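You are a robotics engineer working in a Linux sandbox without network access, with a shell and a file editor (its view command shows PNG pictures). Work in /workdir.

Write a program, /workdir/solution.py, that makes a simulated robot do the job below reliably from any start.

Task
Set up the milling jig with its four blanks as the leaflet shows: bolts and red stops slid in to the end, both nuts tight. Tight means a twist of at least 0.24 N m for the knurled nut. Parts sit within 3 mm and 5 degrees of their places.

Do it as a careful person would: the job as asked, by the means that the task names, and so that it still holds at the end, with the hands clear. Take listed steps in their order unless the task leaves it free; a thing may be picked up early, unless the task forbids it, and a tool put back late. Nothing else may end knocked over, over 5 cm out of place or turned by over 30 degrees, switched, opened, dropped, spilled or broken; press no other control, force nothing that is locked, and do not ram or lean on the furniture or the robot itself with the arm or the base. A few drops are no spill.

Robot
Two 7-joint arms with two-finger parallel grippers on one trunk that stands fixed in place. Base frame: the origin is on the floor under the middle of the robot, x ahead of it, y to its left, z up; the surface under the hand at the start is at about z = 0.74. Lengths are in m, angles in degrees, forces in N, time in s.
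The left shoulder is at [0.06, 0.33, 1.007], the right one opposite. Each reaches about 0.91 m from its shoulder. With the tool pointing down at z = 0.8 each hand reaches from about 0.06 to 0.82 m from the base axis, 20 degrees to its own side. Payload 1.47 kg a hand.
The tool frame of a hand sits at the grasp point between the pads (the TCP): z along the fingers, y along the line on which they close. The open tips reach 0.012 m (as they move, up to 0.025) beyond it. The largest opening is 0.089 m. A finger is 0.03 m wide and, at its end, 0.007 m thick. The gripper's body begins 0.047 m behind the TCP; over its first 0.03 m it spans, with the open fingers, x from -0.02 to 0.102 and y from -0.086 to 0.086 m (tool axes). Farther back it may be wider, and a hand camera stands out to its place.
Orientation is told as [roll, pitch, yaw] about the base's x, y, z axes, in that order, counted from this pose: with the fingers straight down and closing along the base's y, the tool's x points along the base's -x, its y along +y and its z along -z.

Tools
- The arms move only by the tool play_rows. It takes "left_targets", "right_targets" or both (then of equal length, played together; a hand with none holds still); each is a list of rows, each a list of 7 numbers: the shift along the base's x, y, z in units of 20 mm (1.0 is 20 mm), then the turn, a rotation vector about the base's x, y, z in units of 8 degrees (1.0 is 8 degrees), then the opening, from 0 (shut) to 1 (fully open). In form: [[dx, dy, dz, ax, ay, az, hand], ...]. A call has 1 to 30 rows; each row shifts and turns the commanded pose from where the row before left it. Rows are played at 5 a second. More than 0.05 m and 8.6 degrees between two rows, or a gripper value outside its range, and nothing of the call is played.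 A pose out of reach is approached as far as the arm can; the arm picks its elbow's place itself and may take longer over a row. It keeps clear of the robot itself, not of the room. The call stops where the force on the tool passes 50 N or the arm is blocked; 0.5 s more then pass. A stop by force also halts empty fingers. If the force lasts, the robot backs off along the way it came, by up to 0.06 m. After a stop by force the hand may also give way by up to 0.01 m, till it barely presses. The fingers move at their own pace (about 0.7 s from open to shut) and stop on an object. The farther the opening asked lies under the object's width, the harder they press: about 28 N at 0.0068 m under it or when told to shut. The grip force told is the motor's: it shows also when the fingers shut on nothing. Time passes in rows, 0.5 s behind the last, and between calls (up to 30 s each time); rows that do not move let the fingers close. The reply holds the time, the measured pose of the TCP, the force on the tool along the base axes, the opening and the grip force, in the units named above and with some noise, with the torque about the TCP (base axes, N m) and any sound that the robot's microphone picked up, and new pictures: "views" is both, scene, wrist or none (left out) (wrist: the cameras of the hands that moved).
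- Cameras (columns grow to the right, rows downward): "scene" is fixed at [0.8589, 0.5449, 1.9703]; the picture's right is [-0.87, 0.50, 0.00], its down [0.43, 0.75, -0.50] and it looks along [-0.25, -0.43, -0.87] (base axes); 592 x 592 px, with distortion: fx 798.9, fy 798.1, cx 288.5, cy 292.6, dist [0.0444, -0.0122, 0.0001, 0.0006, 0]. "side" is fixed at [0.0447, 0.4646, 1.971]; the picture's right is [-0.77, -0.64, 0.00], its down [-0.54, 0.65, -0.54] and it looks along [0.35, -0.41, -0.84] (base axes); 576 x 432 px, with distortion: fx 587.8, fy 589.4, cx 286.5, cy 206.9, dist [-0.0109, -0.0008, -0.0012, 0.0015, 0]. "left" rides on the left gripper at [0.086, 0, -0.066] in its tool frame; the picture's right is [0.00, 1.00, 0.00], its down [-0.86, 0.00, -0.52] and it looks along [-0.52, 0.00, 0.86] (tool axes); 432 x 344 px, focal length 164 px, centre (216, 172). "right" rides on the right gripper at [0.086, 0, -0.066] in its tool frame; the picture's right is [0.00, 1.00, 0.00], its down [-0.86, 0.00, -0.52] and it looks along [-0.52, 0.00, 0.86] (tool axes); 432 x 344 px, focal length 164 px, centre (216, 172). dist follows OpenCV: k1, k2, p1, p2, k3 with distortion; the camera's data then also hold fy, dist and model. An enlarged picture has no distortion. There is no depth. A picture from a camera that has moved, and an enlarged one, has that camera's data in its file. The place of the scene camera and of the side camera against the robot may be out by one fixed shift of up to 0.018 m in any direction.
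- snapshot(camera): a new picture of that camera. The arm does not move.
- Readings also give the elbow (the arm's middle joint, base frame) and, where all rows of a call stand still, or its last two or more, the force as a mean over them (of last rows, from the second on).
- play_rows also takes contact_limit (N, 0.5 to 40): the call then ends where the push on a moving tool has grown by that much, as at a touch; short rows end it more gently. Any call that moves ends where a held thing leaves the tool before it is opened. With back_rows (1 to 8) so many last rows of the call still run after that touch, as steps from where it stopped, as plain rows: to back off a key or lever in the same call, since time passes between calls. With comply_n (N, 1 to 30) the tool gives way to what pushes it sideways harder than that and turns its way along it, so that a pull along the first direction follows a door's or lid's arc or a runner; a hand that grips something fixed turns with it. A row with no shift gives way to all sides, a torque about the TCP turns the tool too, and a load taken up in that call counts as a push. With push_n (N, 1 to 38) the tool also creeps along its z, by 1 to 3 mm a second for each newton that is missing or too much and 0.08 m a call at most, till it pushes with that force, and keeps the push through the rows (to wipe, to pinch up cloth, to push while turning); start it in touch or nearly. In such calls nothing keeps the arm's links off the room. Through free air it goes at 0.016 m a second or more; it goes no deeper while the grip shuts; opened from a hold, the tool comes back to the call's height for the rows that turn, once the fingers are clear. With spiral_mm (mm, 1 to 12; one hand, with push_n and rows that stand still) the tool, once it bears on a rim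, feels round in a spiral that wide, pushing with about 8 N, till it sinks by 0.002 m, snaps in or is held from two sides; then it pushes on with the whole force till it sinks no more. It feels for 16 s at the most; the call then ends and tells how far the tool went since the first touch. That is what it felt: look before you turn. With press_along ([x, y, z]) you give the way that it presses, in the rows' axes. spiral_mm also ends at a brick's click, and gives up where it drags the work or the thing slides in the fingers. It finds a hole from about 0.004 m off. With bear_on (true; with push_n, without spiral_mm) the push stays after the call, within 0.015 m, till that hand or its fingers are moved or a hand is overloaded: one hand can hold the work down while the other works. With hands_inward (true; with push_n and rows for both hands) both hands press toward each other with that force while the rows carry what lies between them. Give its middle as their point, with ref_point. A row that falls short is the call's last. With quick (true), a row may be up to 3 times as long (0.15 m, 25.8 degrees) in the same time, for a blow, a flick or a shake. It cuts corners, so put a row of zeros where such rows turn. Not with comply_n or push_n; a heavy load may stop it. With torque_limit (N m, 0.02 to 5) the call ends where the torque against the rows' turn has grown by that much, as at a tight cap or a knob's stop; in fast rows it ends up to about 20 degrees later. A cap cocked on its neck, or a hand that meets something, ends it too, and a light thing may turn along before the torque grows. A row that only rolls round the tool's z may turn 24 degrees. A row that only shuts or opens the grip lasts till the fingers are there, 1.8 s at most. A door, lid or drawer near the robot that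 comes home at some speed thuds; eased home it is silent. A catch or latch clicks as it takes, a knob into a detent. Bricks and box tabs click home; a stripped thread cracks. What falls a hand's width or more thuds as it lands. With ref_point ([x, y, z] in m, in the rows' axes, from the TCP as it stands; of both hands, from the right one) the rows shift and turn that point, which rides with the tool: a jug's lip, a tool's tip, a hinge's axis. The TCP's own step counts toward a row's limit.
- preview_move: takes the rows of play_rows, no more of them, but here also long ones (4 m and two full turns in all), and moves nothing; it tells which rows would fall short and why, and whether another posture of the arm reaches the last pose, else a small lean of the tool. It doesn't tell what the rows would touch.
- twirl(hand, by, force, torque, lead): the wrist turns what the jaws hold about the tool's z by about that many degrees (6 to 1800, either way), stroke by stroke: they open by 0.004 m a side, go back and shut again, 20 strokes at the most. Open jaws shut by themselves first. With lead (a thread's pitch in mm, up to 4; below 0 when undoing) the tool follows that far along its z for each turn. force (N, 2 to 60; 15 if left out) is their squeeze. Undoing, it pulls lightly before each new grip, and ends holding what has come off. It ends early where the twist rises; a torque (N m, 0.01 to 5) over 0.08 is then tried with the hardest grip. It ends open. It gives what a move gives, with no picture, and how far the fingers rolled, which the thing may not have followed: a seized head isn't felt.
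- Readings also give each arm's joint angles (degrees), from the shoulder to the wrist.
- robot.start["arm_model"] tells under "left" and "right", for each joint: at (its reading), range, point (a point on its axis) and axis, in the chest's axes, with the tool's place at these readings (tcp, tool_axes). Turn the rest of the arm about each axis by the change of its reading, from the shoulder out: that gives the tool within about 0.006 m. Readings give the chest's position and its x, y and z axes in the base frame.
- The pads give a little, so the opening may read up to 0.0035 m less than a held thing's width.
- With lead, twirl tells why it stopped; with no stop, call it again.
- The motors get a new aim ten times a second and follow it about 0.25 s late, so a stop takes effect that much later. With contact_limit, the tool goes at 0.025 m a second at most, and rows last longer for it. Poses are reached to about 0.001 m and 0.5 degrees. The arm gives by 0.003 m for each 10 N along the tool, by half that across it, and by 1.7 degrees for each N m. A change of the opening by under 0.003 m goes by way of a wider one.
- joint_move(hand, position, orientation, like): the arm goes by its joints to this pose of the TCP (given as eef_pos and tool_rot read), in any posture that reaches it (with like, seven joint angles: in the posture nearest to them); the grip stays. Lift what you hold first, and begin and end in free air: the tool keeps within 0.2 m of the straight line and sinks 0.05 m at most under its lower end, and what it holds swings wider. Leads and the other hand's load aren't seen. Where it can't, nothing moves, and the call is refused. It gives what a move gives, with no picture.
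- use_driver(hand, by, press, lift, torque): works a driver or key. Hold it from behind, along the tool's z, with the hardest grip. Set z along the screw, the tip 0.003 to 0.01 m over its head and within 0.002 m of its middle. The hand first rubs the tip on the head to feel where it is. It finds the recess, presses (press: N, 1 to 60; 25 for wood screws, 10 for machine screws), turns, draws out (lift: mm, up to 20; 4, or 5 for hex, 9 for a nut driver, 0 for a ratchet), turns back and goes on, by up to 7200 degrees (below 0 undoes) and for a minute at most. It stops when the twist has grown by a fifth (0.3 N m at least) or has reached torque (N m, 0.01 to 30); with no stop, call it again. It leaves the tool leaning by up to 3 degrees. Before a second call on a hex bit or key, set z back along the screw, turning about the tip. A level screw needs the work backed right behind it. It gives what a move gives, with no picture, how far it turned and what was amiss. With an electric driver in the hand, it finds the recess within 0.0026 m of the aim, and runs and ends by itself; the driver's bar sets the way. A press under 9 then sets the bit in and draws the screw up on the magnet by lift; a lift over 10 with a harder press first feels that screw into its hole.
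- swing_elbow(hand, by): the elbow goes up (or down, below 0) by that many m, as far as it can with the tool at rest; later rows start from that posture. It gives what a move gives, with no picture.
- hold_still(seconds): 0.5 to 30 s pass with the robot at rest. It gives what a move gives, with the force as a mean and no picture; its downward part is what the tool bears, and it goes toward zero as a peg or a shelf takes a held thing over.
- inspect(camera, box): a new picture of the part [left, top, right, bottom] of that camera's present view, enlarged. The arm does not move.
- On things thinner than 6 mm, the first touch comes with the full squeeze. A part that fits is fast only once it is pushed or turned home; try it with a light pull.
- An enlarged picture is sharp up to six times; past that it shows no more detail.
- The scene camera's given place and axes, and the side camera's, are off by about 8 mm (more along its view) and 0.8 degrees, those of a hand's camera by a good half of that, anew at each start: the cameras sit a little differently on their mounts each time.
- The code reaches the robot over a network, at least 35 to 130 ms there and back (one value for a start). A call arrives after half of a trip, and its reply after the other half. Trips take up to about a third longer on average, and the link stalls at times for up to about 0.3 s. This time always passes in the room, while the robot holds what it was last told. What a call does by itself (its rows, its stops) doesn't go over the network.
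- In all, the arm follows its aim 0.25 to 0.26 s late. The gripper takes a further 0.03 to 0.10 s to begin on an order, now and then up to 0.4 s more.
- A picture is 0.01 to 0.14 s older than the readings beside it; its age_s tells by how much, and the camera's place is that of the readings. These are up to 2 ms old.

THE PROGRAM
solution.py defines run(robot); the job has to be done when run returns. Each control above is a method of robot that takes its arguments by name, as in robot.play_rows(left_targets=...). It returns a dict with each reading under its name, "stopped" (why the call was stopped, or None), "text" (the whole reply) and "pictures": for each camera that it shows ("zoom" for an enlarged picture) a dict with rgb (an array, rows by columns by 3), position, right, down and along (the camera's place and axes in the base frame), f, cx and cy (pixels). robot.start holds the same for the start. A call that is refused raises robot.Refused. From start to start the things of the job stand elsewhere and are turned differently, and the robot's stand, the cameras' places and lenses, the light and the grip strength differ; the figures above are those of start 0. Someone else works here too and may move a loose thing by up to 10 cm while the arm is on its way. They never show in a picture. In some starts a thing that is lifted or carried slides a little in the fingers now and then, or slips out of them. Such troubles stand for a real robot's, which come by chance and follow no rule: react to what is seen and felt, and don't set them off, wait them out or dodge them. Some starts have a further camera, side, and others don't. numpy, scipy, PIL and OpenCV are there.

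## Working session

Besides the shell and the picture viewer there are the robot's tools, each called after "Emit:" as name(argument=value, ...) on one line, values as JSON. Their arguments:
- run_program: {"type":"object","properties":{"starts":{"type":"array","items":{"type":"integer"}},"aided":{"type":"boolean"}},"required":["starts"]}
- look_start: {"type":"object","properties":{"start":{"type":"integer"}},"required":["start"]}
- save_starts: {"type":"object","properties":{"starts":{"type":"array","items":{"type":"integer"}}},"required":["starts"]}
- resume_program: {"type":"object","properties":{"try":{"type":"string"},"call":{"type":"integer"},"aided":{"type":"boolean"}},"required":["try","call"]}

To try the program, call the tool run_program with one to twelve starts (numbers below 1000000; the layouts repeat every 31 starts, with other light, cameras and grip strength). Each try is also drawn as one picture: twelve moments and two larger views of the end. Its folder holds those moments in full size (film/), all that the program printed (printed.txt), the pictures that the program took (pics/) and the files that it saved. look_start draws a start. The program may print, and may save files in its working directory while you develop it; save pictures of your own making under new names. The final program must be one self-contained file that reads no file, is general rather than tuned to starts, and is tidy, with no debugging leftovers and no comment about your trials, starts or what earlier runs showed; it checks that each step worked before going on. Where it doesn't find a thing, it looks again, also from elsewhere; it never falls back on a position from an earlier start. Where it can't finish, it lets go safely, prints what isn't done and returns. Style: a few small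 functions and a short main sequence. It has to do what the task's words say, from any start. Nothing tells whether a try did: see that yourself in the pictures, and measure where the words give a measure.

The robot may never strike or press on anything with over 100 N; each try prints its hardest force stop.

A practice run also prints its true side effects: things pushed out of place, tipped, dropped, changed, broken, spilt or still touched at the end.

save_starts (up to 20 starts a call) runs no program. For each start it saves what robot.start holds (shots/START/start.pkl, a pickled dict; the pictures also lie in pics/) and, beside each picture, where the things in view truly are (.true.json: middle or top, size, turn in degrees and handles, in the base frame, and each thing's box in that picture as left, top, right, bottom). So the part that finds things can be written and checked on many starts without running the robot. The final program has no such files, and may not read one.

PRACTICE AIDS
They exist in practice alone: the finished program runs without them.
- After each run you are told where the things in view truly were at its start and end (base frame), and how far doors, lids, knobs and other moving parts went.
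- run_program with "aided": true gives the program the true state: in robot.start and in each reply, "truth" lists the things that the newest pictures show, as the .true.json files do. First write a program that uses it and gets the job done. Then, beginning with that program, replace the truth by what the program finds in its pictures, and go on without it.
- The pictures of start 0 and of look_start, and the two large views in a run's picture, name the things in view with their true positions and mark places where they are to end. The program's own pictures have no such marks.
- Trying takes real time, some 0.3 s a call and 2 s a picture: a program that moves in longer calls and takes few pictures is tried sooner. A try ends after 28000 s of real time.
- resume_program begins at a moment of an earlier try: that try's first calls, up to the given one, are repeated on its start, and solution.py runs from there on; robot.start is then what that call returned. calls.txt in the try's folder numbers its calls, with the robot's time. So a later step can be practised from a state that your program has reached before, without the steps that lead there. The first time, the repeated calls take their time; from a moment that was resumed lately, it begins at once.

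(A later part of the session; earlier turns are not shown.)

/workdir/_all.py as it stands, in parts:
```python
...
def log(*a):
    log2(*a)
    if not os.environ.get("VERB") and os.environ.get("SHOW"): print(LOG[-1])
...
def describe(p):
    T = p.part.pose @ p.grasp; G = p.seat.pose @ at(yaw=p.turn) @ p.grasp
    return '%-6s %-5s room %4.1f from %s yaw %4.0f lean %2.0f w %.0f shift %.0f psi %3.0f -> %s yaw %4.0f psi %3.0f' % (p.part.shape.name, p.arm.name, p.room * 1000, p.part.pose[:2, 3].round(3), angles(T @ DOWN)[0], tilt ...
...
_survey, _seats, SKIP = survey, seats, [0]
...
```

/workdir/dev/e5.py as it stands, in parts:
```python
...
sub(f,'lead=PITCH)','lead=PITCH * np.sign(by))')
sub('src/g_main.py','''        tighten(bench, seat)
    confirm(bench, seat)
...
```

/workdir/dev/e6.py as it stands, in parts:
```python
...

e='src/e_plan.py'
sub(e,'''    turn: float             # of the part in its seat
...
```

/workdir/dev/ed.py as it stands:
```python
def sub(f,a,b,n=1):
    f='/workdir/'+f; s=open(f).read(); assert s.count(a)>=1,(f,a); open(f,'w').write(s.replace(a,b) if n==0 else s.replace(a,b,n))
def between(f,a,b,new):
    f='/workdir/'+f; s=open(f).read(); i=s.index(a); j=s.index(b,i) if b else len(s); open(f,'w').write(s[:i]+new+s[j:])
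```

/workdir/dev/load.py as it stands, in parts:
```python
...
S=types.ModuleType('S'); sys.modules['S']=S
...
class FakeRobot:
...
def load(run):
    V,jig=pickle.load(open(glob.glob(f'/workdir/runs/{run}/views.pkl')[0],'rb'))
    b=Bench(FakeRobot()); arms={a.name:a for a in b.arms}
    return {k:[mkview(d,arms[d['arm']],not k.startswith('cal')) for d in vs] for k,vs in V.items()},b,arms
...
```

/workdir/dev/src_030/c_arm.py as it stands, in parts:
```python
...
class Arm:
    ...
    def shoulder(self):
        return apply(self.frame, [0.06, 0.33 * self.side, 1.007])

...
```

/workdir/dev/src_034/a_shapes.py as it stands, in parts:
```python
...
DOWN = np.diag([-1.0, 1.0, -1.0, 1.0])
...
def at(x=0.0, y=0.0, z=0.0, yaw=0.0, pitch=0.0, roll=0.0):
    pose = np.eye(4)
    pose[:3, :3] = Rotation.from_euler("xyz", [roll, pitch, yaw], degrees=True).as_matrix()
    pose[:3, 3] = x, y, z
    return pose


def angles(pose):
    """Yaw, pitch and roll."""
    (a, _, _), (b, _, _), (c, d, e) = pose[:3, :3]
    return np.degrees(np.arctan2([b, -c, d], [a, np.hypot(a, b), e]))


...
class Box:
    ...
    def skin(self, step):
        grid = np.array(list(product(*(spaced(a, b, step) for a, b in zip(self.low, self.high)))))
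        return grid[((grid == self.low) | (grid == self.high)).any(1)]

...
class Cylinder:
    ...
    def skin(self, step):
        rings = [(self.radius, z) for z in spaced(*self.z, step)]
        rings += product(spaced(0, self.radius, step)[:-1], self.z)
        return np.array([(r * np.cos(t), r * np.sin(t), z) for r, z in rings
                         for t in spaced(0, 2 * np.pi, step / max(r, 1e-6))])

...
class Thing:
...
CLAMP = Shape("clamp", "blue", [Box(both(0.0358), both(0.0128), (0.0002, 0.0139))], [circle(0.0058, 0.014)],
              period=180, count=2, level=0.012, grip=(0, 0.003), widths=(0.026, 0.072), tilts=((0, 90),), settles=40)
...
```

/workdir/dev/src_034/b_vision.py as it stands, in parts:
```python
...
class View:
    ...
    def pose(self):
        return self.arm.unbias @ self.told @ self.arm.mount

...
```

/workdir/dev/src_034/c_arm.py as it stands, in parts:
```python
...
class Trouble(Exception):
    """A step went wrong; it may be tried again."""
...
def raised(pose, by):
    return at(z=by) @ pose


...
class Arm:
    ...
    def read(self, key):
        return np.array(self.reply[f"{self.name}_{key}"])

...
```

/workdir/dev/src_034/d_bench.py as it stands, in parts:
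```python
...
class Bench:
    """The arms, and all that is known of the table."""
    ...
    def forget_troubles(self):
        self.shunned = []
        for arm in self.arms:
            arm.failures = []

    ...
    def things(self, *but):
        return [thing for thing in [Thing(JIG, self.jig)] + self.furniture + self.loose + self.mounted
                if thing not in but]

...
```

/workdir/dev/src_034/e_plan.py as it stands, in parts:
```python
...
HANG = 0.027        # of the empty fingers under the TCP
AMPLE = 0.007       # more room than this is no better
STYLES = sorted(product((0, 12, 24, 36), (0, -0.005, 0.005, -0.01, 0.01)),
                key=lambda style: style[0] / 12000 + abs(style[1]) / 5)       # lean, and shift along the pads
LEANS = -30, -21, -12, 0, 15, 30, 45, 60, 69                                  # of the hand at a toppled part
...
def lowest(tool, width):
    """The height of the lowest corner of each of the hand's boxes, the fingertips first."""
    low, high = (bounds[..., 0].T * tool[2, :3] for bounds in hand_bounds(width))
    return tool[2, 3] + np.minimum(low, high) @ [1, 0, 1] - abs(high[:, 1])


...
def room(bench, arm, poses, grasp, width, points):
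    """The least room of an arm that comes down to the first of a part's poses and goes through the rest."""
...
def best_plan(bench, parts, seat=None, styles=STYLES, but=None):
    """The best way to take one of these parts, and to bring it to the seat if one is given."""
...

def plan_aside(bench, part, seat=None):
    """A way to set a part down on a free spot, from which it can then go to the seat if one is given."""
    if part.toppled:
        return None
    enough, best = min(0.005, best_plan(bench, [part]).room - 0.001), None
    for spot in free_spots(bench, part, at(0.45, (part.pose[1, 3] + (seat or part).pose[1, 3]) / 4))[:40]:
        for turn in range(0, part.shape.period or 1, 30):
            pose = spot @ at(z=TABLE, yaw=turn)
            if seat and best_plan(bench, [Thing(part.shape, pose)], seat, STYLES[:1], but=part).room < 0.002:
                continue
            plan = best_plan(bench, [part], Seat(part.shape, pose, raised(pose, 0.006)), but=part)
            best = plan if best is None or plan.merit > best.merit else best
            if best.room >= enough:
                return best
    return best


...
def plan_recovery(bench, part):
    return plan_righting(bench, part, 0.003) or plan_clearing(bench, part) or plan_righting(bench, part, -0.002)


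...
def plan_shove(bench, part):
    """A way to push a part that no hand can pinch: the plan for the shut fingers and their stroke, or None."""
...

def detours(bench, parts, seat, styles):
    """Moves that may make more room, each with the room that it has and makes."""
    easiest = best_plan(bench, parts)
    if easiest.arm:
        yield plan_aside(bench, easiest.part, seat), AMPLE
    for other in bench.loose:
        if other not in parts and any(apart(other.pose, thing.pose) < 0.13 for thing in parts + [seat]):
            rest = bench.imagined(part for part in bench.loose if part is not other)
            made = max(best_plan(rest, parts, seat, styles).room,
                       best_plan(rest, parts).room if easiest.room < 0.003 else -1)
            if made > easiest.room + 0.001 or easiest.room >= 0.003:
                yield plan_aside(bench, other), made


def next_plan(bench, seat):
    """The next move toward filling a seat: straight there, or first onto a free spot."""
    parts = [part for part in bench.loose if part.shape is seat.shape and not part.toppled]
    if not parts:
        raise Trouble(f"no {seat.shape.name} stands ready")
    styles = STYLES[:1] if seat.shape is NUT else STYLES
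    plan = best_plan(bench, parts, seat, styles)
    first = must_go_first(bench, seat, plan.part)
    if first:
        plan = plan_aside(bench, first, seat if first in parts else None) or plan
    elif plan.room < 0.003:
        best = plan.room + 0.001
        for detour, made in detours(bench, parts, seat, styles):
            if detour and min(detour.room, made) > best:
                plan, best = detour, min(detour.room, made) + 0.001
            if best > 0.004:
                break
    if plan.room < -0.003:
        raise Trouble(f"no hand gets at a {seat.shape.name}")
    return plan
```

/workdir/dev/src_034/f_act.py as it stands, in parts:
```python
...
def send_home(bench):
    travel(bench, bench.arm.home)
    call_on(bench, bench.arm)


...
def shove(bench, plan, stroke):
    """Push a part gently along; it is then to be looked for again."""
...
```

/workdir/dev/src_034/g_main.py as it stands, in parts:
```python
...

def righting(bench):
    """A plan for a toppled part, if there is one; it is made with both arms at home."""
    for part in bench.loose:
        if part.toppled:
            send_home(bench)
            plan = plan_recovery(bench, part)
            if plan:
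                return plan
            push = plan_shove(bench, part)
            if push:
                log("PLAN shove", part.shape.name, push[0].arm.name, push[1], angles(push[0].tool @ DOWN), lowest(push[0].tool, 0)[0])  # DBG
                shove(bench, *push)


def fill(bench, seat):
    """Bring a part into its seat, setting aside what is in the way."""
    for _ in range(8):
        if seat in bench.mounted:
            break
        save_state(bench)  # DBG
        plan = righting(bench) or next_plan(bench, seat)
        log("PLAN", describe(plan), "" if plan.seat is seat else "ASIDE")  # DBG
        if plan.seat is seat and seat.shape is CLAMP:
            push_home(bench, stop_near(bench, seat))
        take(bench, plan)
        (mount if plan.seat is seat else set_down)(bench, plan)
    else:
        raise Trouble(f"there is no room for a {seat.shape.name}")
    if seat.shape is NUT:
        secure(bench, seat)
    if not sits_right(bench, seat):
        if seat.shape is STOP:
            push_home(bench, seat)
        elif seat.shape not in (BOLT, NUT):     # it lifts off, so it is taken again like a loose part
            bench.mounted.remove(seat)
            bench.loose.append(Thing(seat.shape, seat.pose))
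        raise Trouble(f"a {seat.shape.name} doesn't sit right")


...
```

```bash
cd /workdir && nproc && free -g | head -2 && head -3 dev/t*.py | grep -E '"""|==>' | paste - - | cut -c1-150 | tail -30; cat dev/show.py | head -40; sed -n 1,318p src/a_shapes.py | sed -n 215,318p
```

```text
2
               total        used        free      shared  buff/cache   available
Mem:               3           0           3           0           0           3
==> dev/t1.py <==	==> dev/t10.py <==
==> dev/t11.py <==	==> dev/t12.py <==
==> dev/t13.py <==	"""replay check_load on dumps"""
==> dev/t14.py <==	==> dev/t15.py <==
==> dev/t16.py <==	"""survey regression: compare with the first saved state"""
==> dev/t17.py <==	"""sightings on slip pictures"""
==> dev/t18.py <==	"""plan_righting on random drops"""
==> dev/t19.py <==	"""top-down mosaic"""
==> dev/t2.py <==	==> dev/t20.py <==
"""free fits on recognise pairs"""	==> dev/t21.py <==
"""recognise again on the dumped pairs"""	==> dev/t22.py <==
"""recovery plans for the dead ends of the chaos run"""	==> dev/t23.py <==
"""shove plans from a run's last state"""	==> dev/t24.py <==
==> dev/t25.py <==	"""table height as felt at washers against the frame's tilt"""
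==> dev/t26.py <==	"""calibration variants on stored views"""
==> dev/t27.py <==	"""height of parts seen from two sides under calibration variants"""
==> dev/t28.py <==	==> dev/t29.py <==
"""joint calibration from scratch on stored views"""	==> dev/t3.py <==
==> dev/t30.py <==	"""re-run load_pose on hold dumps"""
==> dev/t4.py <==	==> dev/t5.py <==
==> dev/t6.py <==	==> dev/t7.py <==
==> dev/t8.py <==	==> dev/t9.py <==
==> dev/topple.py <==	
"""show.py cols scale files.pkl... : overlays"""
from load import *
def loadd(f):
    d,items=pickle.load(open(f,'rb'))
    a=Arm(FakeRobot(),d['arm']); a.mount,a.unbias,a.wood=d['mount'],d['frame'],d['wood']
    sh=lambda n:getattr(S,n.upper())
    return mkview(d,a,False),[(sh(n),p,[Thing(sh(m),q) for m,q in o]) for n,p,o in items]
if __name__=='__main__':
    ims=[]
    for f in sys.argv[3:]:
        v,items=loadd(f); im=draw(v,items,int(sys.argv[2]))
        cv2.putText(im,f.split('/')[-1][:-4],(4,14),0,.5,(255,255,255)); ims.append(im)
    mont(ims,int(sys.argv[1]),'/workdir/pics/m.png')
@dataclass(eq=False)
class Thing:
    shape: Shape
    pose: np.ndarray

    @property
    def skin(self):
        return apply(self.pose, self.shape.skin)

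    @property
    def middle(self):
        return apply(self.pose, UP * self.shape.height / 2)

    @property
    def toppled(self):
        """Whether it rests in any other way than upright on the table."""
        return tilt(self.pose) > 1 or self.pose[2, 3] > TABLE + 0.001

    def turns(self, step):
        """The turns about the vertical that make it look different."""
        lying = 20 < tilt(self.pose) < 170
        return range(0, 360 if lying else self.shape.period or 1, step)

    def hides(self, points, eye, margin):
        back = inv(self.pose)
        return hidden(self.shape.solids, apply(back, points), apply(back, eye), -margin)

    def covers(self, other):
        return self.hides([other.middle - UP], other.middle + UP, 0.005)[0]


def both(half):
    return -half, half


BOLT = Shape("bolt", "metal",
             [Box(both(0.0137), both(0.0097), (0.0003, 0.0092)), Cylinder(0.0055, (0.009, 0.0215)),
              Cylinder(0.005, (0.0215, 0.062)), Cylinder(0.0047, (0.062, 0.099))], [circle(0.004, 0.1)],
             period=180, count=2, level=0.009, grip=(0, 0.034), widths=(0.01,), tilts=((95.7, 0), (0, 93.2)))
STOP = Shape("stop", "red",
             [Box(both(0.0222), both(0.0097), (0.0003, 0.008)),
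              Box((-0.0065, 0.0222), both(0.0054), (0.008, 0.0197)),
              Box((-0.0222, -0.0065), both(0.0054), (0.008, 0.0397))],
             period=360, count=2, level=0.02, grip=(-0.0143, 0.024), widths=(0.0114, 0.016),
             tilts=((0, 97.7), (0, -97.7), (90, 0), (-90, 0), (145.2, 0)))
PIN = Shape("pin", "yellow", [Cylinder(0.0079, (0.0008, 0.049))], [circle(0.0068, 0), circle(0.0068, 0.05)],
            count=1, level=0.04, grip=(0, 0.027), widths=(0.016,), tilts=((90, 0),))
LINER = Shape("liner", "bronze", [Cylinder(0.0219, (0.0008, 0.033))],
              [circle(0.0208, 0.034), circle(0.0185, 0.034), circle(0.01735, 0.0328), circle(0.0185, 0)],
              count=4, level=0.03, grip=(0, 0.0225), widths=(0.044,), tilts=((90, 0),))
BLANK = Shape("blank", "metal", [Cylinder(0.0169, (0.0008, 0.05)), Cylinder(0.0289, (0.0505, 0.061))],
              [circle(0.028, 0.062), circle(0.0109, 0.062), circle(0.01, 0.061)],
              count=4, level=0.06, grip=(0, 0.044), widths=(0.058,), tilts=((76.4, 0), (180, 0)))
CLAMP = Shape("clamp", "blue", [Box(both(0.0358), both(0.0128), (0.0002, 0.0139))], [circle(0.0058, 0.014)],
              period=180, count=2, level=0.012, grip=(0, 0.003), widths=(0.026, 0.072), tilts=((0, 90),), settles=40)
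WASHER = Shape("washer", "metal", [Cylinder(0.0124, (0.0004, 0.0075))],
               [circle(0.0119, 0.008), circle(0.0058, 0.008), circle(0.0058, 0)],
               count=2, level=0.008, grip=(0, 0.001), widths=(0.025,), tilts=((90, 0),), settles=45)
NUT = Shape("nut", "metal", [Cylinder(0.009, (0.0005, 0.0095)), Cylinder(0.0182, (0.0095, 0.0193))],
            [circle(0.0173, 0.02), circle(0.0061, 0.02), circle(0.0055, 0)],
            count=2, level=0.018, grip=(0, 0.007), widths=(0.036,), tilts=((44.4, 0), (90, 0), (180, 0)))
BOLT_END = Shape("bolt", "metal", [Cylinder(0.0047, (-0.016, -0.001))], [circle(0.004, 0)])
PARTS = BOLT, STOP, PIN, LINER, BLANK, CLAMP, WASHER, NUT

# The jig's frame: on the table under the middle of the row of bores, x along the slots.
APRON, PLATE, MOUTH = 0.02, 0.04, -0.06
BORES, SLOTS, PIN_HOLE = (-0.135, -0.045, 0.045, 0.135), (0.09, -0.09), -0.04


def plate_edges():
    corners = [(MOUTH, -0.185)]
    for y in sorted(SLOTS):
        corners += [(MOUTH, y - 0.00635), (0.0142, y - 0.00635), (0.0142, y + 0.00635), (MOUTH, y + 0.00635)]
    corners += [(MOUTH, 0.185), (0.045, 0.185), (0.045, -0.185), corners[0]]
    return ([segment((*a, PLATE), (*b, PLATE)) for a, b in zip(corners, corners[1:])]
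            + [circle(0.02224, PLATE, 0, y) for y in BORES] + [circle(0.0081, PLATE, PIN_HOLE)])


JIG = Shape("jig", "metal", [Box((-0.1, 0.045), both(0.186), (0, APRON)),
                             Box((MOUTH, 0.045), both(0.185), (APRON, PLATE))], level=0.035)
JIG_TOP = Shape("jig", "metal", [], plate_edges(), period=360)
LEAFLET = Shape("leaflet", "metal", [Box((0, 0.003), both(0.215), (0, 0.302))], period=360, spacing=0.014)
BIN = Shape("bin", "yellow", [Box(both(0.117), both(0.071), (0, 0.127))], period=180, level=0.06, spacing=0.012)


def tip_depth(opening):
    """How far the fingertips reach beyond the TCP; they swing on links."""
    return 0.0252 - 0.0547 + np.sqrt(0.0547 ** 2 - (opening / 2 - 0.009) ** 2)


def finger(opening):
    """Boxes around the finger on the tool's +y side."""
    y, tip = opening / 2, tip_depth(opening)
    return [Box(both(0.015), (y, y + 0.007), (tip - 0.018, tip)),
            Box(both(0.015), (y, y + 0.012), (tip - 0.04, tip - 0.018)),
            Box(both(0.016), (y, y + 0.02), (tip - 0.056, tip - 0.04)),
            Box(both(0.012), (y, max(0.056, y + 0.042)), (-0.08, tip - 0.056))]


LENS = at(0.0865, 0, -0.0668, yaw=90) @ at(roll=-31.13)     # a hand's camera in its tool frame
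PALM = Box(both(0.021), (0, 0.05), (-0.08, -0.047))
HAND = [PALM, Box(both(0.034), (0, 0.056), (-0.14, -0.077)), Box(both(0.06), (0, 0.06), (-0.32, -0.14)),
        Box((-0.06, 0), (0, 0.025), (-0.14, -0.08)),
        Box((0.066, 0.106), (0, 0.022), (-0.1, -0.046)), Box((0, 0.09), (0, 0.015), (-0.15, -0.07))]
```

```bash
cd /workdir && cat > dev/t31.py <<'EOF'
"""whole-job planning with ideal execution: t31.py N SEED [state.pkl]"""
from load import *
import inspect as I
S.log2=S.log=lambda *a:None
def bench_from(f):
    jig,F,L,M,A=pickle.load(open(f,'rb'))
    b=Bench(FakeRobot()); b.jig=jig
    b.furniture,b.loose,b.mounted=([Thing(getattr(S,n.upper()),p) for n,p in X] for X in (F,L,M))
    return b
def shuffle(b,rng,n):
    for part in rng.permutation(b.loose)[:n]:
        for _ in range(50):
            a=rng.uniform(0,2*np.pi); r=rng.uniform(.03,.1)
            p=at(r*np.cos(a),r*np.sin(a))@part.pose@at(yaw=rng.uniform(-30,30))
            t=Thing(part.shape,p)
            tree=KDTree(np.vstack([o.skin[:,:2] for o in b.things(part)]))
            if tree.query(t.skin[:,:2])[0].min()>.022 and min(norm(p[:2,3]-a.shoulder[:2]) for a in b.arms)<.76 and p[0,3]>b.jig[0,3]-.3:
                part.pose=p; break
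def play(b,rng,verbose=False):
    out=[];worst=1
    for seat in S._seats(b.jig)[len(b.mounted):]:
        for k in range(8):
            try: plan=next_plan(b,seat,*([WANTED[k]] if len(I.signature(next_plan).parameters)>2 else []))
            except Trouble as t: return out,worst,str(t)
            worst=min(worst,plan.room)
            if verbose: print(describe(plan),'' if plan.seat is seat else 'ASIDE')
            if plan.seat is seat:
                b.loose.remove(plan.part); b.mounted.append(seat); break
            plan.part.pose=at(*rng.normal(0,.0006,2))@plan.seat.pose@at(yaw=plan.turn+rng.normal(0,.4))
        else: return out,worst,'CYCLE '+seat.shape.name
        if k: out.append((seat.shape.name,k))
    return out,worst,''
if __name__=='__main__':
    n,seed=int(sys.argv[1]),int(sys.argv[2])
    if len(sys.argv)>3 and sys.argv[3]!='v':
        print(play(bench_from(sys.argv[3]),np.random.default_rng(0),True)); sys.exit()
    firsts={}
    for d in sorted(glob.glob('/workdir/runs/03[0-9]_*')+glob.glob('/workdir/runs/02[89]_*')):
        s=sorted(glob.glob(d+'/state*'))
        if s and float(s[0].split('_')[-1][:-4])<120: firsts[int(d.split('start')[-1])%31]=s[0]
    keys=sorted(firsts)
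    for i in range(seed,seed+n):
        rng=np.random.default_rng(i); k=keys[i%len(keys)]; b=bench_from(firsts[k]); shuffle(b,rng,19); t=time.time()
        o,w,e=play(b,rng,len(sys.argv)>3); print(i,k,len(b.loose),' '.join(f'{a}{c}' for a,c in o),'| worst %.1f'%(w*1000),e,'%.0fs'%(time.time()-t),flush=True)
EOF
cd dev && python t31.py 0 0 ../runs/034_start188/state_00230.7.pkl | tail -4
cat > e60.py <<'EOF'
from ed import *
sub('src/e_plan.py','''def plan_aside(bench, part, seat=None):
    """A way to set a part down on a free spot, from which it can then go to the seat if one is given."""''','''def plan_aside(bench, part, seat=None, least=0.002):
    """A way to set a part down on a free spot; if a seat is given, the way on from there must have the least room."""''')
sub('src/e_plan.py','STYLES[:1], but=part).room < 0.002:','STYLES[:1], but=part).room < least:')
sub('src/e_plan.py','''def detours(bench, parts, seat, styles):
    """Moves that may make more room, each with the room that it has and makes."""
    easiest = best_plan(bench, parts)
    if easiest.arm:
        yield plan_aside(bench, easiest.part, seat), AMPLE''','''def detours(bench, parts, seat, styles, space):
    """Moves that may make more room than the space that there is, each with the room that it makes."""
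    easiest = best_plan(bench, parts)
    if easiest.arm:
        yield plan_aside(bench, easiest.part, seat, max(0, space) + 0.002), AMPLE''')
sub('src/e_plan.py','''def next_plan(bench, seat):
    """The next move toward filling a seat: straight there, or first onto a free spot."""''','''def next_plan(bench, seat, wanted):
    """The next move toward filling a seat: straight there if it has the room wanted, or first onto a free spot."""''')
sub('src/e_plan.py','elif plan.room < 0.003:','elif plan.room < wanted:')
sub('src/e_plan.py','in detours(bench, parts, seat, styles):','in detours(bench, parts, seat, styles, plan.room):')
sub('src/e_plan.py','''AMPLE = 0.007       # more room than this is no better
''','''AMPLE = 0.007       # more room than this is no better
WANTED = 0.003, 0.003, 0.003, 0.002, 0.002, 0.001, 0, -0.001     # less room will do after each move spent on a seat
''')
sub('src/g_main.py','for _ in range(8):\n        if seat in','for wanted in WANTED:\n        if seat in')
sub('src/g_main.py','next_plan(bench, seat)','next_plan(bench, seat, wanted)')
EOF
cat ed.py; python e60.py; python t31.py 0 0 ../runs/034_start188/state_00230.7.pkl | head -4
```

```text
washer right room  7.0 from [ 0.696 -0.039] yaw   70 lean  0 w 25 shift 5 psi  46 -> [0.59 0.01] yaw   80 psi  48 
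nut    left  room  7.0 from [ 0.419 -0.208] yaw  120 lean  0 w 36 shift 0 psi 176 -> [0.59 0.19] yaw  160 psi 175 
nut    right room  7.0 from [ 0.654 -0.281] yaw  180 lean  0 w 36 shift 0 psi 175 -> [0.59 0.01] yaw -150 psi 177 
([], 0.007, '')
def sub(f,a,b,n=1):
    f='/workdir/'+f; s=open(f).read(); assert s.count(a)>=1,(f,a); open(f,'w').write(s.replace(a,b) if n==0 else s.replace(a,b,n))
def between(f,a,b,new):
    f='/workdir/'+f; s=open(f).read(); i=s.index(a); j=s.index(b,i) if b else len(s); open(f,'w').write(s[:i]+new+s[j:])
stop   left  room  7.0 from [0.42 0.06] yaw   -0 lean  0 w 11 shift 0 psi  38 -> [0.553 0.19 ] yaw    0 psi  16 
stop   right room  7.0 from [ 0.592 -0.132] yaw  -12 lean  0 w 11 shift 0 psi 326 -> [0.554 0.01 ] yaw    0 psi 325 
pin    right room  7.0 from [ 0.585 -0.396] yaw  170 lean  0 w 16 shift 0 psi 177 -> [0.55 0.1 ] yaw -140 psi 179 
liner  left  room  7.0 from [0.534 0.594] yaw -160 lean  0 w 44 shift 0 psi 171 -> [ 0.59  -0.035] yaw  130 psi 165 
```

```bash
cd /workdir/dev && cat > t32.py <<'EOF'
from t31 import *
b=bench_from('../runs/034_start188/state_00230.7.pkl')
seat=S._seats(b.jig)[len(b.mounted)]
p=next_plan(b,seat,.003); G=p.seat.entry@at(yaw=p.turn)@p.grasp
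b.arms[0].failures.append(raised(G,.03))
t=time.time(); p=next_plan(b,seat,.003); print(describe(p),p.seat is seat,time.time()-t)
EOF
python t32.py; (timeout 500 python t31.py 21 0 > /tmp/a.txt 2>&1 & timeout 500 python t31.py 21 21 > /tmp/b.txt 2>&1; wait); cat /tmp/a.txt /tmp/b.txt
```

```text
stop   left  room  2.5 from [0.42 0.06] yaw   -0 lean  0 w 11 shift 0 psi  38 -> [0.553 0.19 ] yaw    0 psi  16 True 2.9271085262298584
0 0 0  | worst 4.1  1s
1 1 0 nut1 | worst 7.0  1s
2 2 0 liner1 nut1 | worst 7.0  2s
3 3 0  | worst 7.0  1s
4 4 0 stop1 liner1 nut1 | worst 7.0  2s
5 5 0  | worst 4.1  1s
6 6 0  | worst 7.0  1s
7 7 0 liner1 liner1 liner1 nut1 | worst 4.1  5s
8 8 0 stop1 | worst 4.1  2s
9 9 0 stop1 liner1 nut1 | worst 7.0  2s
10 10 0 liner1 liner1 | worst 7.0  3s
11 11 0 liner1 liner1 | worst 7.0  3s
12 12 0 pin1 | worst 7.0  2s
13 13 0  | worst 7.0  1s
14 14 0  | worst 4.1  1s
15 15 0 nut1 | worst 7.0  1s
16 16 0 liner1 nut1 nut1 | worst 4.1  3s
17 17 0 nut1 | worst 4.1  1s
18 18 0 liner1 | worst 4.1  3s
19 19 0  | worst 7.0  1s
20 20 0  | worst 7.0  1s
21 0 0  | worst 7.0  1s
22 1 0 stop1 nut1 | worst 7.0  1s
23 2 0 liner1 | worst 7.0  2s
24 3 0  | worst 4.1  1s
25 4 0 stop1 liner1 nut1 | worst 7.0  3s
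26 5 0  | worst 7.0  1s
27 6 0 liner1 | worst 4.1  2s
28 7 0 liner1 liner1 nut1 | worst 4.1  4s
29 8 0 stop1 | worst 7.0  1s
30 9 0 stop1 liner1 nut1 | worst 4.1  2s
31 10 0 liner1 liner1 | worst 4.1  3s
32 11 0 liner1 | worst 5.0  2s
33 12 0  | worst 7.0  1s
34 13 0  | worst 4.1  1s
35 14 0  | worst 4.1  2s
36 15 0 stop1 | worst 7.0  2s
37 16 0 liner1 clamp1 nut1 nut1 | worst 4.1  3s
38 17 0 liner1 | worst 7.0  2s
39 18 0 stop1 liner1 | worst 7.0  3s
40 19 0  | worst 4.1  1s
41 20 0 liner1 nut1 | worst 7.0  2s
```

```bash
cd /workdir/dev && python - <<'EOF'
s=open('t31.py').read()
s=s.replace(".min()>.022",".min()>.01")
s=s.replace("""            worst=min(worst,plan.room)
""","""            if rng.random()<.15:
                plan.arm.failures.append(plan.tool if rng.random()<.5 else raised(plan.seat.entry@at(yaw=plan.turn)@plan.grasp,.03)); fails+=1
                try: plan=next_plan(b,seat,.003)
                except Trouble as t: return out,worst,'F '+str(t)
            worst=min(worst,plan.room)
""").replace("out=[];worst=1","out=[];worst=1;fails=0").replace("        if k: out.append","        b.forget_troubles()\n        if k: out.append")
open('t31.py','w').write(s)
EOF
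(timeout 300 python t31.py 70 100 > /tmp/a.txt 2>&1 & timeout 300 python t31.py 70 200 > /tmp/b.txt 2>&1; wait); cat /tmp/a.txt /tmp/b.txt | wc -l;  cat /tmp/a.txt /tmp/b.txt | grep -E "[a-z][3-9]|worst -|CYCLE|no |Error|Trace" | head -40
```

```text
140
103 19 0 stop2 | worst -1.2  2s
117 12 0 stop1 | worst -2.4  4s
201 12 0  | worst -2.1  2s
205 16 0 liner1 blank1 nut1 nut1 | worst -1.6  6s
216 6 5  | worst 7.0 no hand gets at a clamp 1s
```

```bash
cd /workdir/dev && cat > t32.py <<'EOF'
from t31 import *
firsts={}
for d in sorted(glob.glob('/workdir/runs/03[0-9]_*')+glob.glob('/workdir/runs/02[89]_*')):
    s=sorted(glob.glob(d+'/state*'))
    if s and float(s[0].split('_')[-1][:-4])<120: firsts[int(d.split('start')[-1])%31]=s[0]
rng=np.random.default_rng(216); b=bench_from(firsts[6]); shuffle(b,rng,19); print(play(b,rng))
print(b.jig[:2,3],[(f.shape.name,f.pose[:2,3],angles(f.pose)) for f in b.furniture])
for p in b.loose: print(p.shape.name,p.pose[:2,3],angles(p.pose)[0],best_plan(b,[p]).room)
p=[p for p in b.loose if p.shape is CLAMP][0]
t=time.time();r=plan_shove(b,p); print(r and r[1],time.time()-t)
EOF
python t32.py; cd ..; grep -h "moved " runs/0[23]*/log.txt | grep -v TROUBLE | wc -l
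```

```text
([], np.float64(0.007), 'no hand gets at a clamp')
[ 0.54   -0.0498] [('leaflet', array([0.7397, 0.0124]), array([-7.8429, 30.    ,  0.    ])), ('bin', array([0.8879, 0.451 ]), array([ 0.8907, -0.    ,  0.    ]))]
nut [ 0.4512 -0.4199] -12.298126980371608 0.007
clamp [ 0.7826 -0.2512] 8.666533561363677 -0.00924389593224519
nut [ 0.3496 -0.5794] 6.811705577662877 0.007
washer [ 0.5483 -0.3862] 10.497892669326683 0.007
washer [ 0.4382 -0.478 ] -12.645814779211907 0.007
[-0.0966  0.0259  0.    ] 14.201112985610962
15
```

```bash
cd /workdir/dev && cat > e61.py <<'EOF'
from ed import *
sub('src/e_plan.py','''    if plan.room < -0.003:
        raise Trouble(f"no hand gets at a {seat.shape.name}")
    return plan
''','''    return plan
''')
between('src/g_main.py','def righting(bench):','def fill(bench, seat):','''def dislodge(bench, part):
    """Push a part that no hand can take into the open, if that can be done."""
    send_home(bench)
    push = plan_shove(bench, part)
    if push:
        log("PLAN shove", part.shape.name, push[0].arm.name, push[1], angles(push[0].tool @ DOWN), lowest(push[0].tool, 0)[0])  # DBG
        shove(bench, *push)


def next_move(bench, seat, wanted):
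    """A plan for a toppled part, which is made with both arms at home, or else toward filling the seat."""
    for part in bench.loose:
        if part.toppled:
            send_home(bench)
            plan = plan_recovery(bench, part)
            if plan:
                return plan
            dislodge(bench, part)
    plan = next_plan(bench, seat, wanted)
    if plan.room < -0.003:
        dislodge(bench, next(part for part in bench.loose if part.shape is seat.shape and not part.toppled))
        raise Trouble(f"no hand gets at a {seat.shape.name}")
    return plan


''')
sub('src/g_main.py','plan = righting(bench) or next_plan(bench, seat, wanted)','plan = next_move(bench, seat, wanted)')
EOF
python e61.py; cd .. && ./build.sh && rm -f dev/log.txt
```

```text
 2101 12642 99359 solution.py
```

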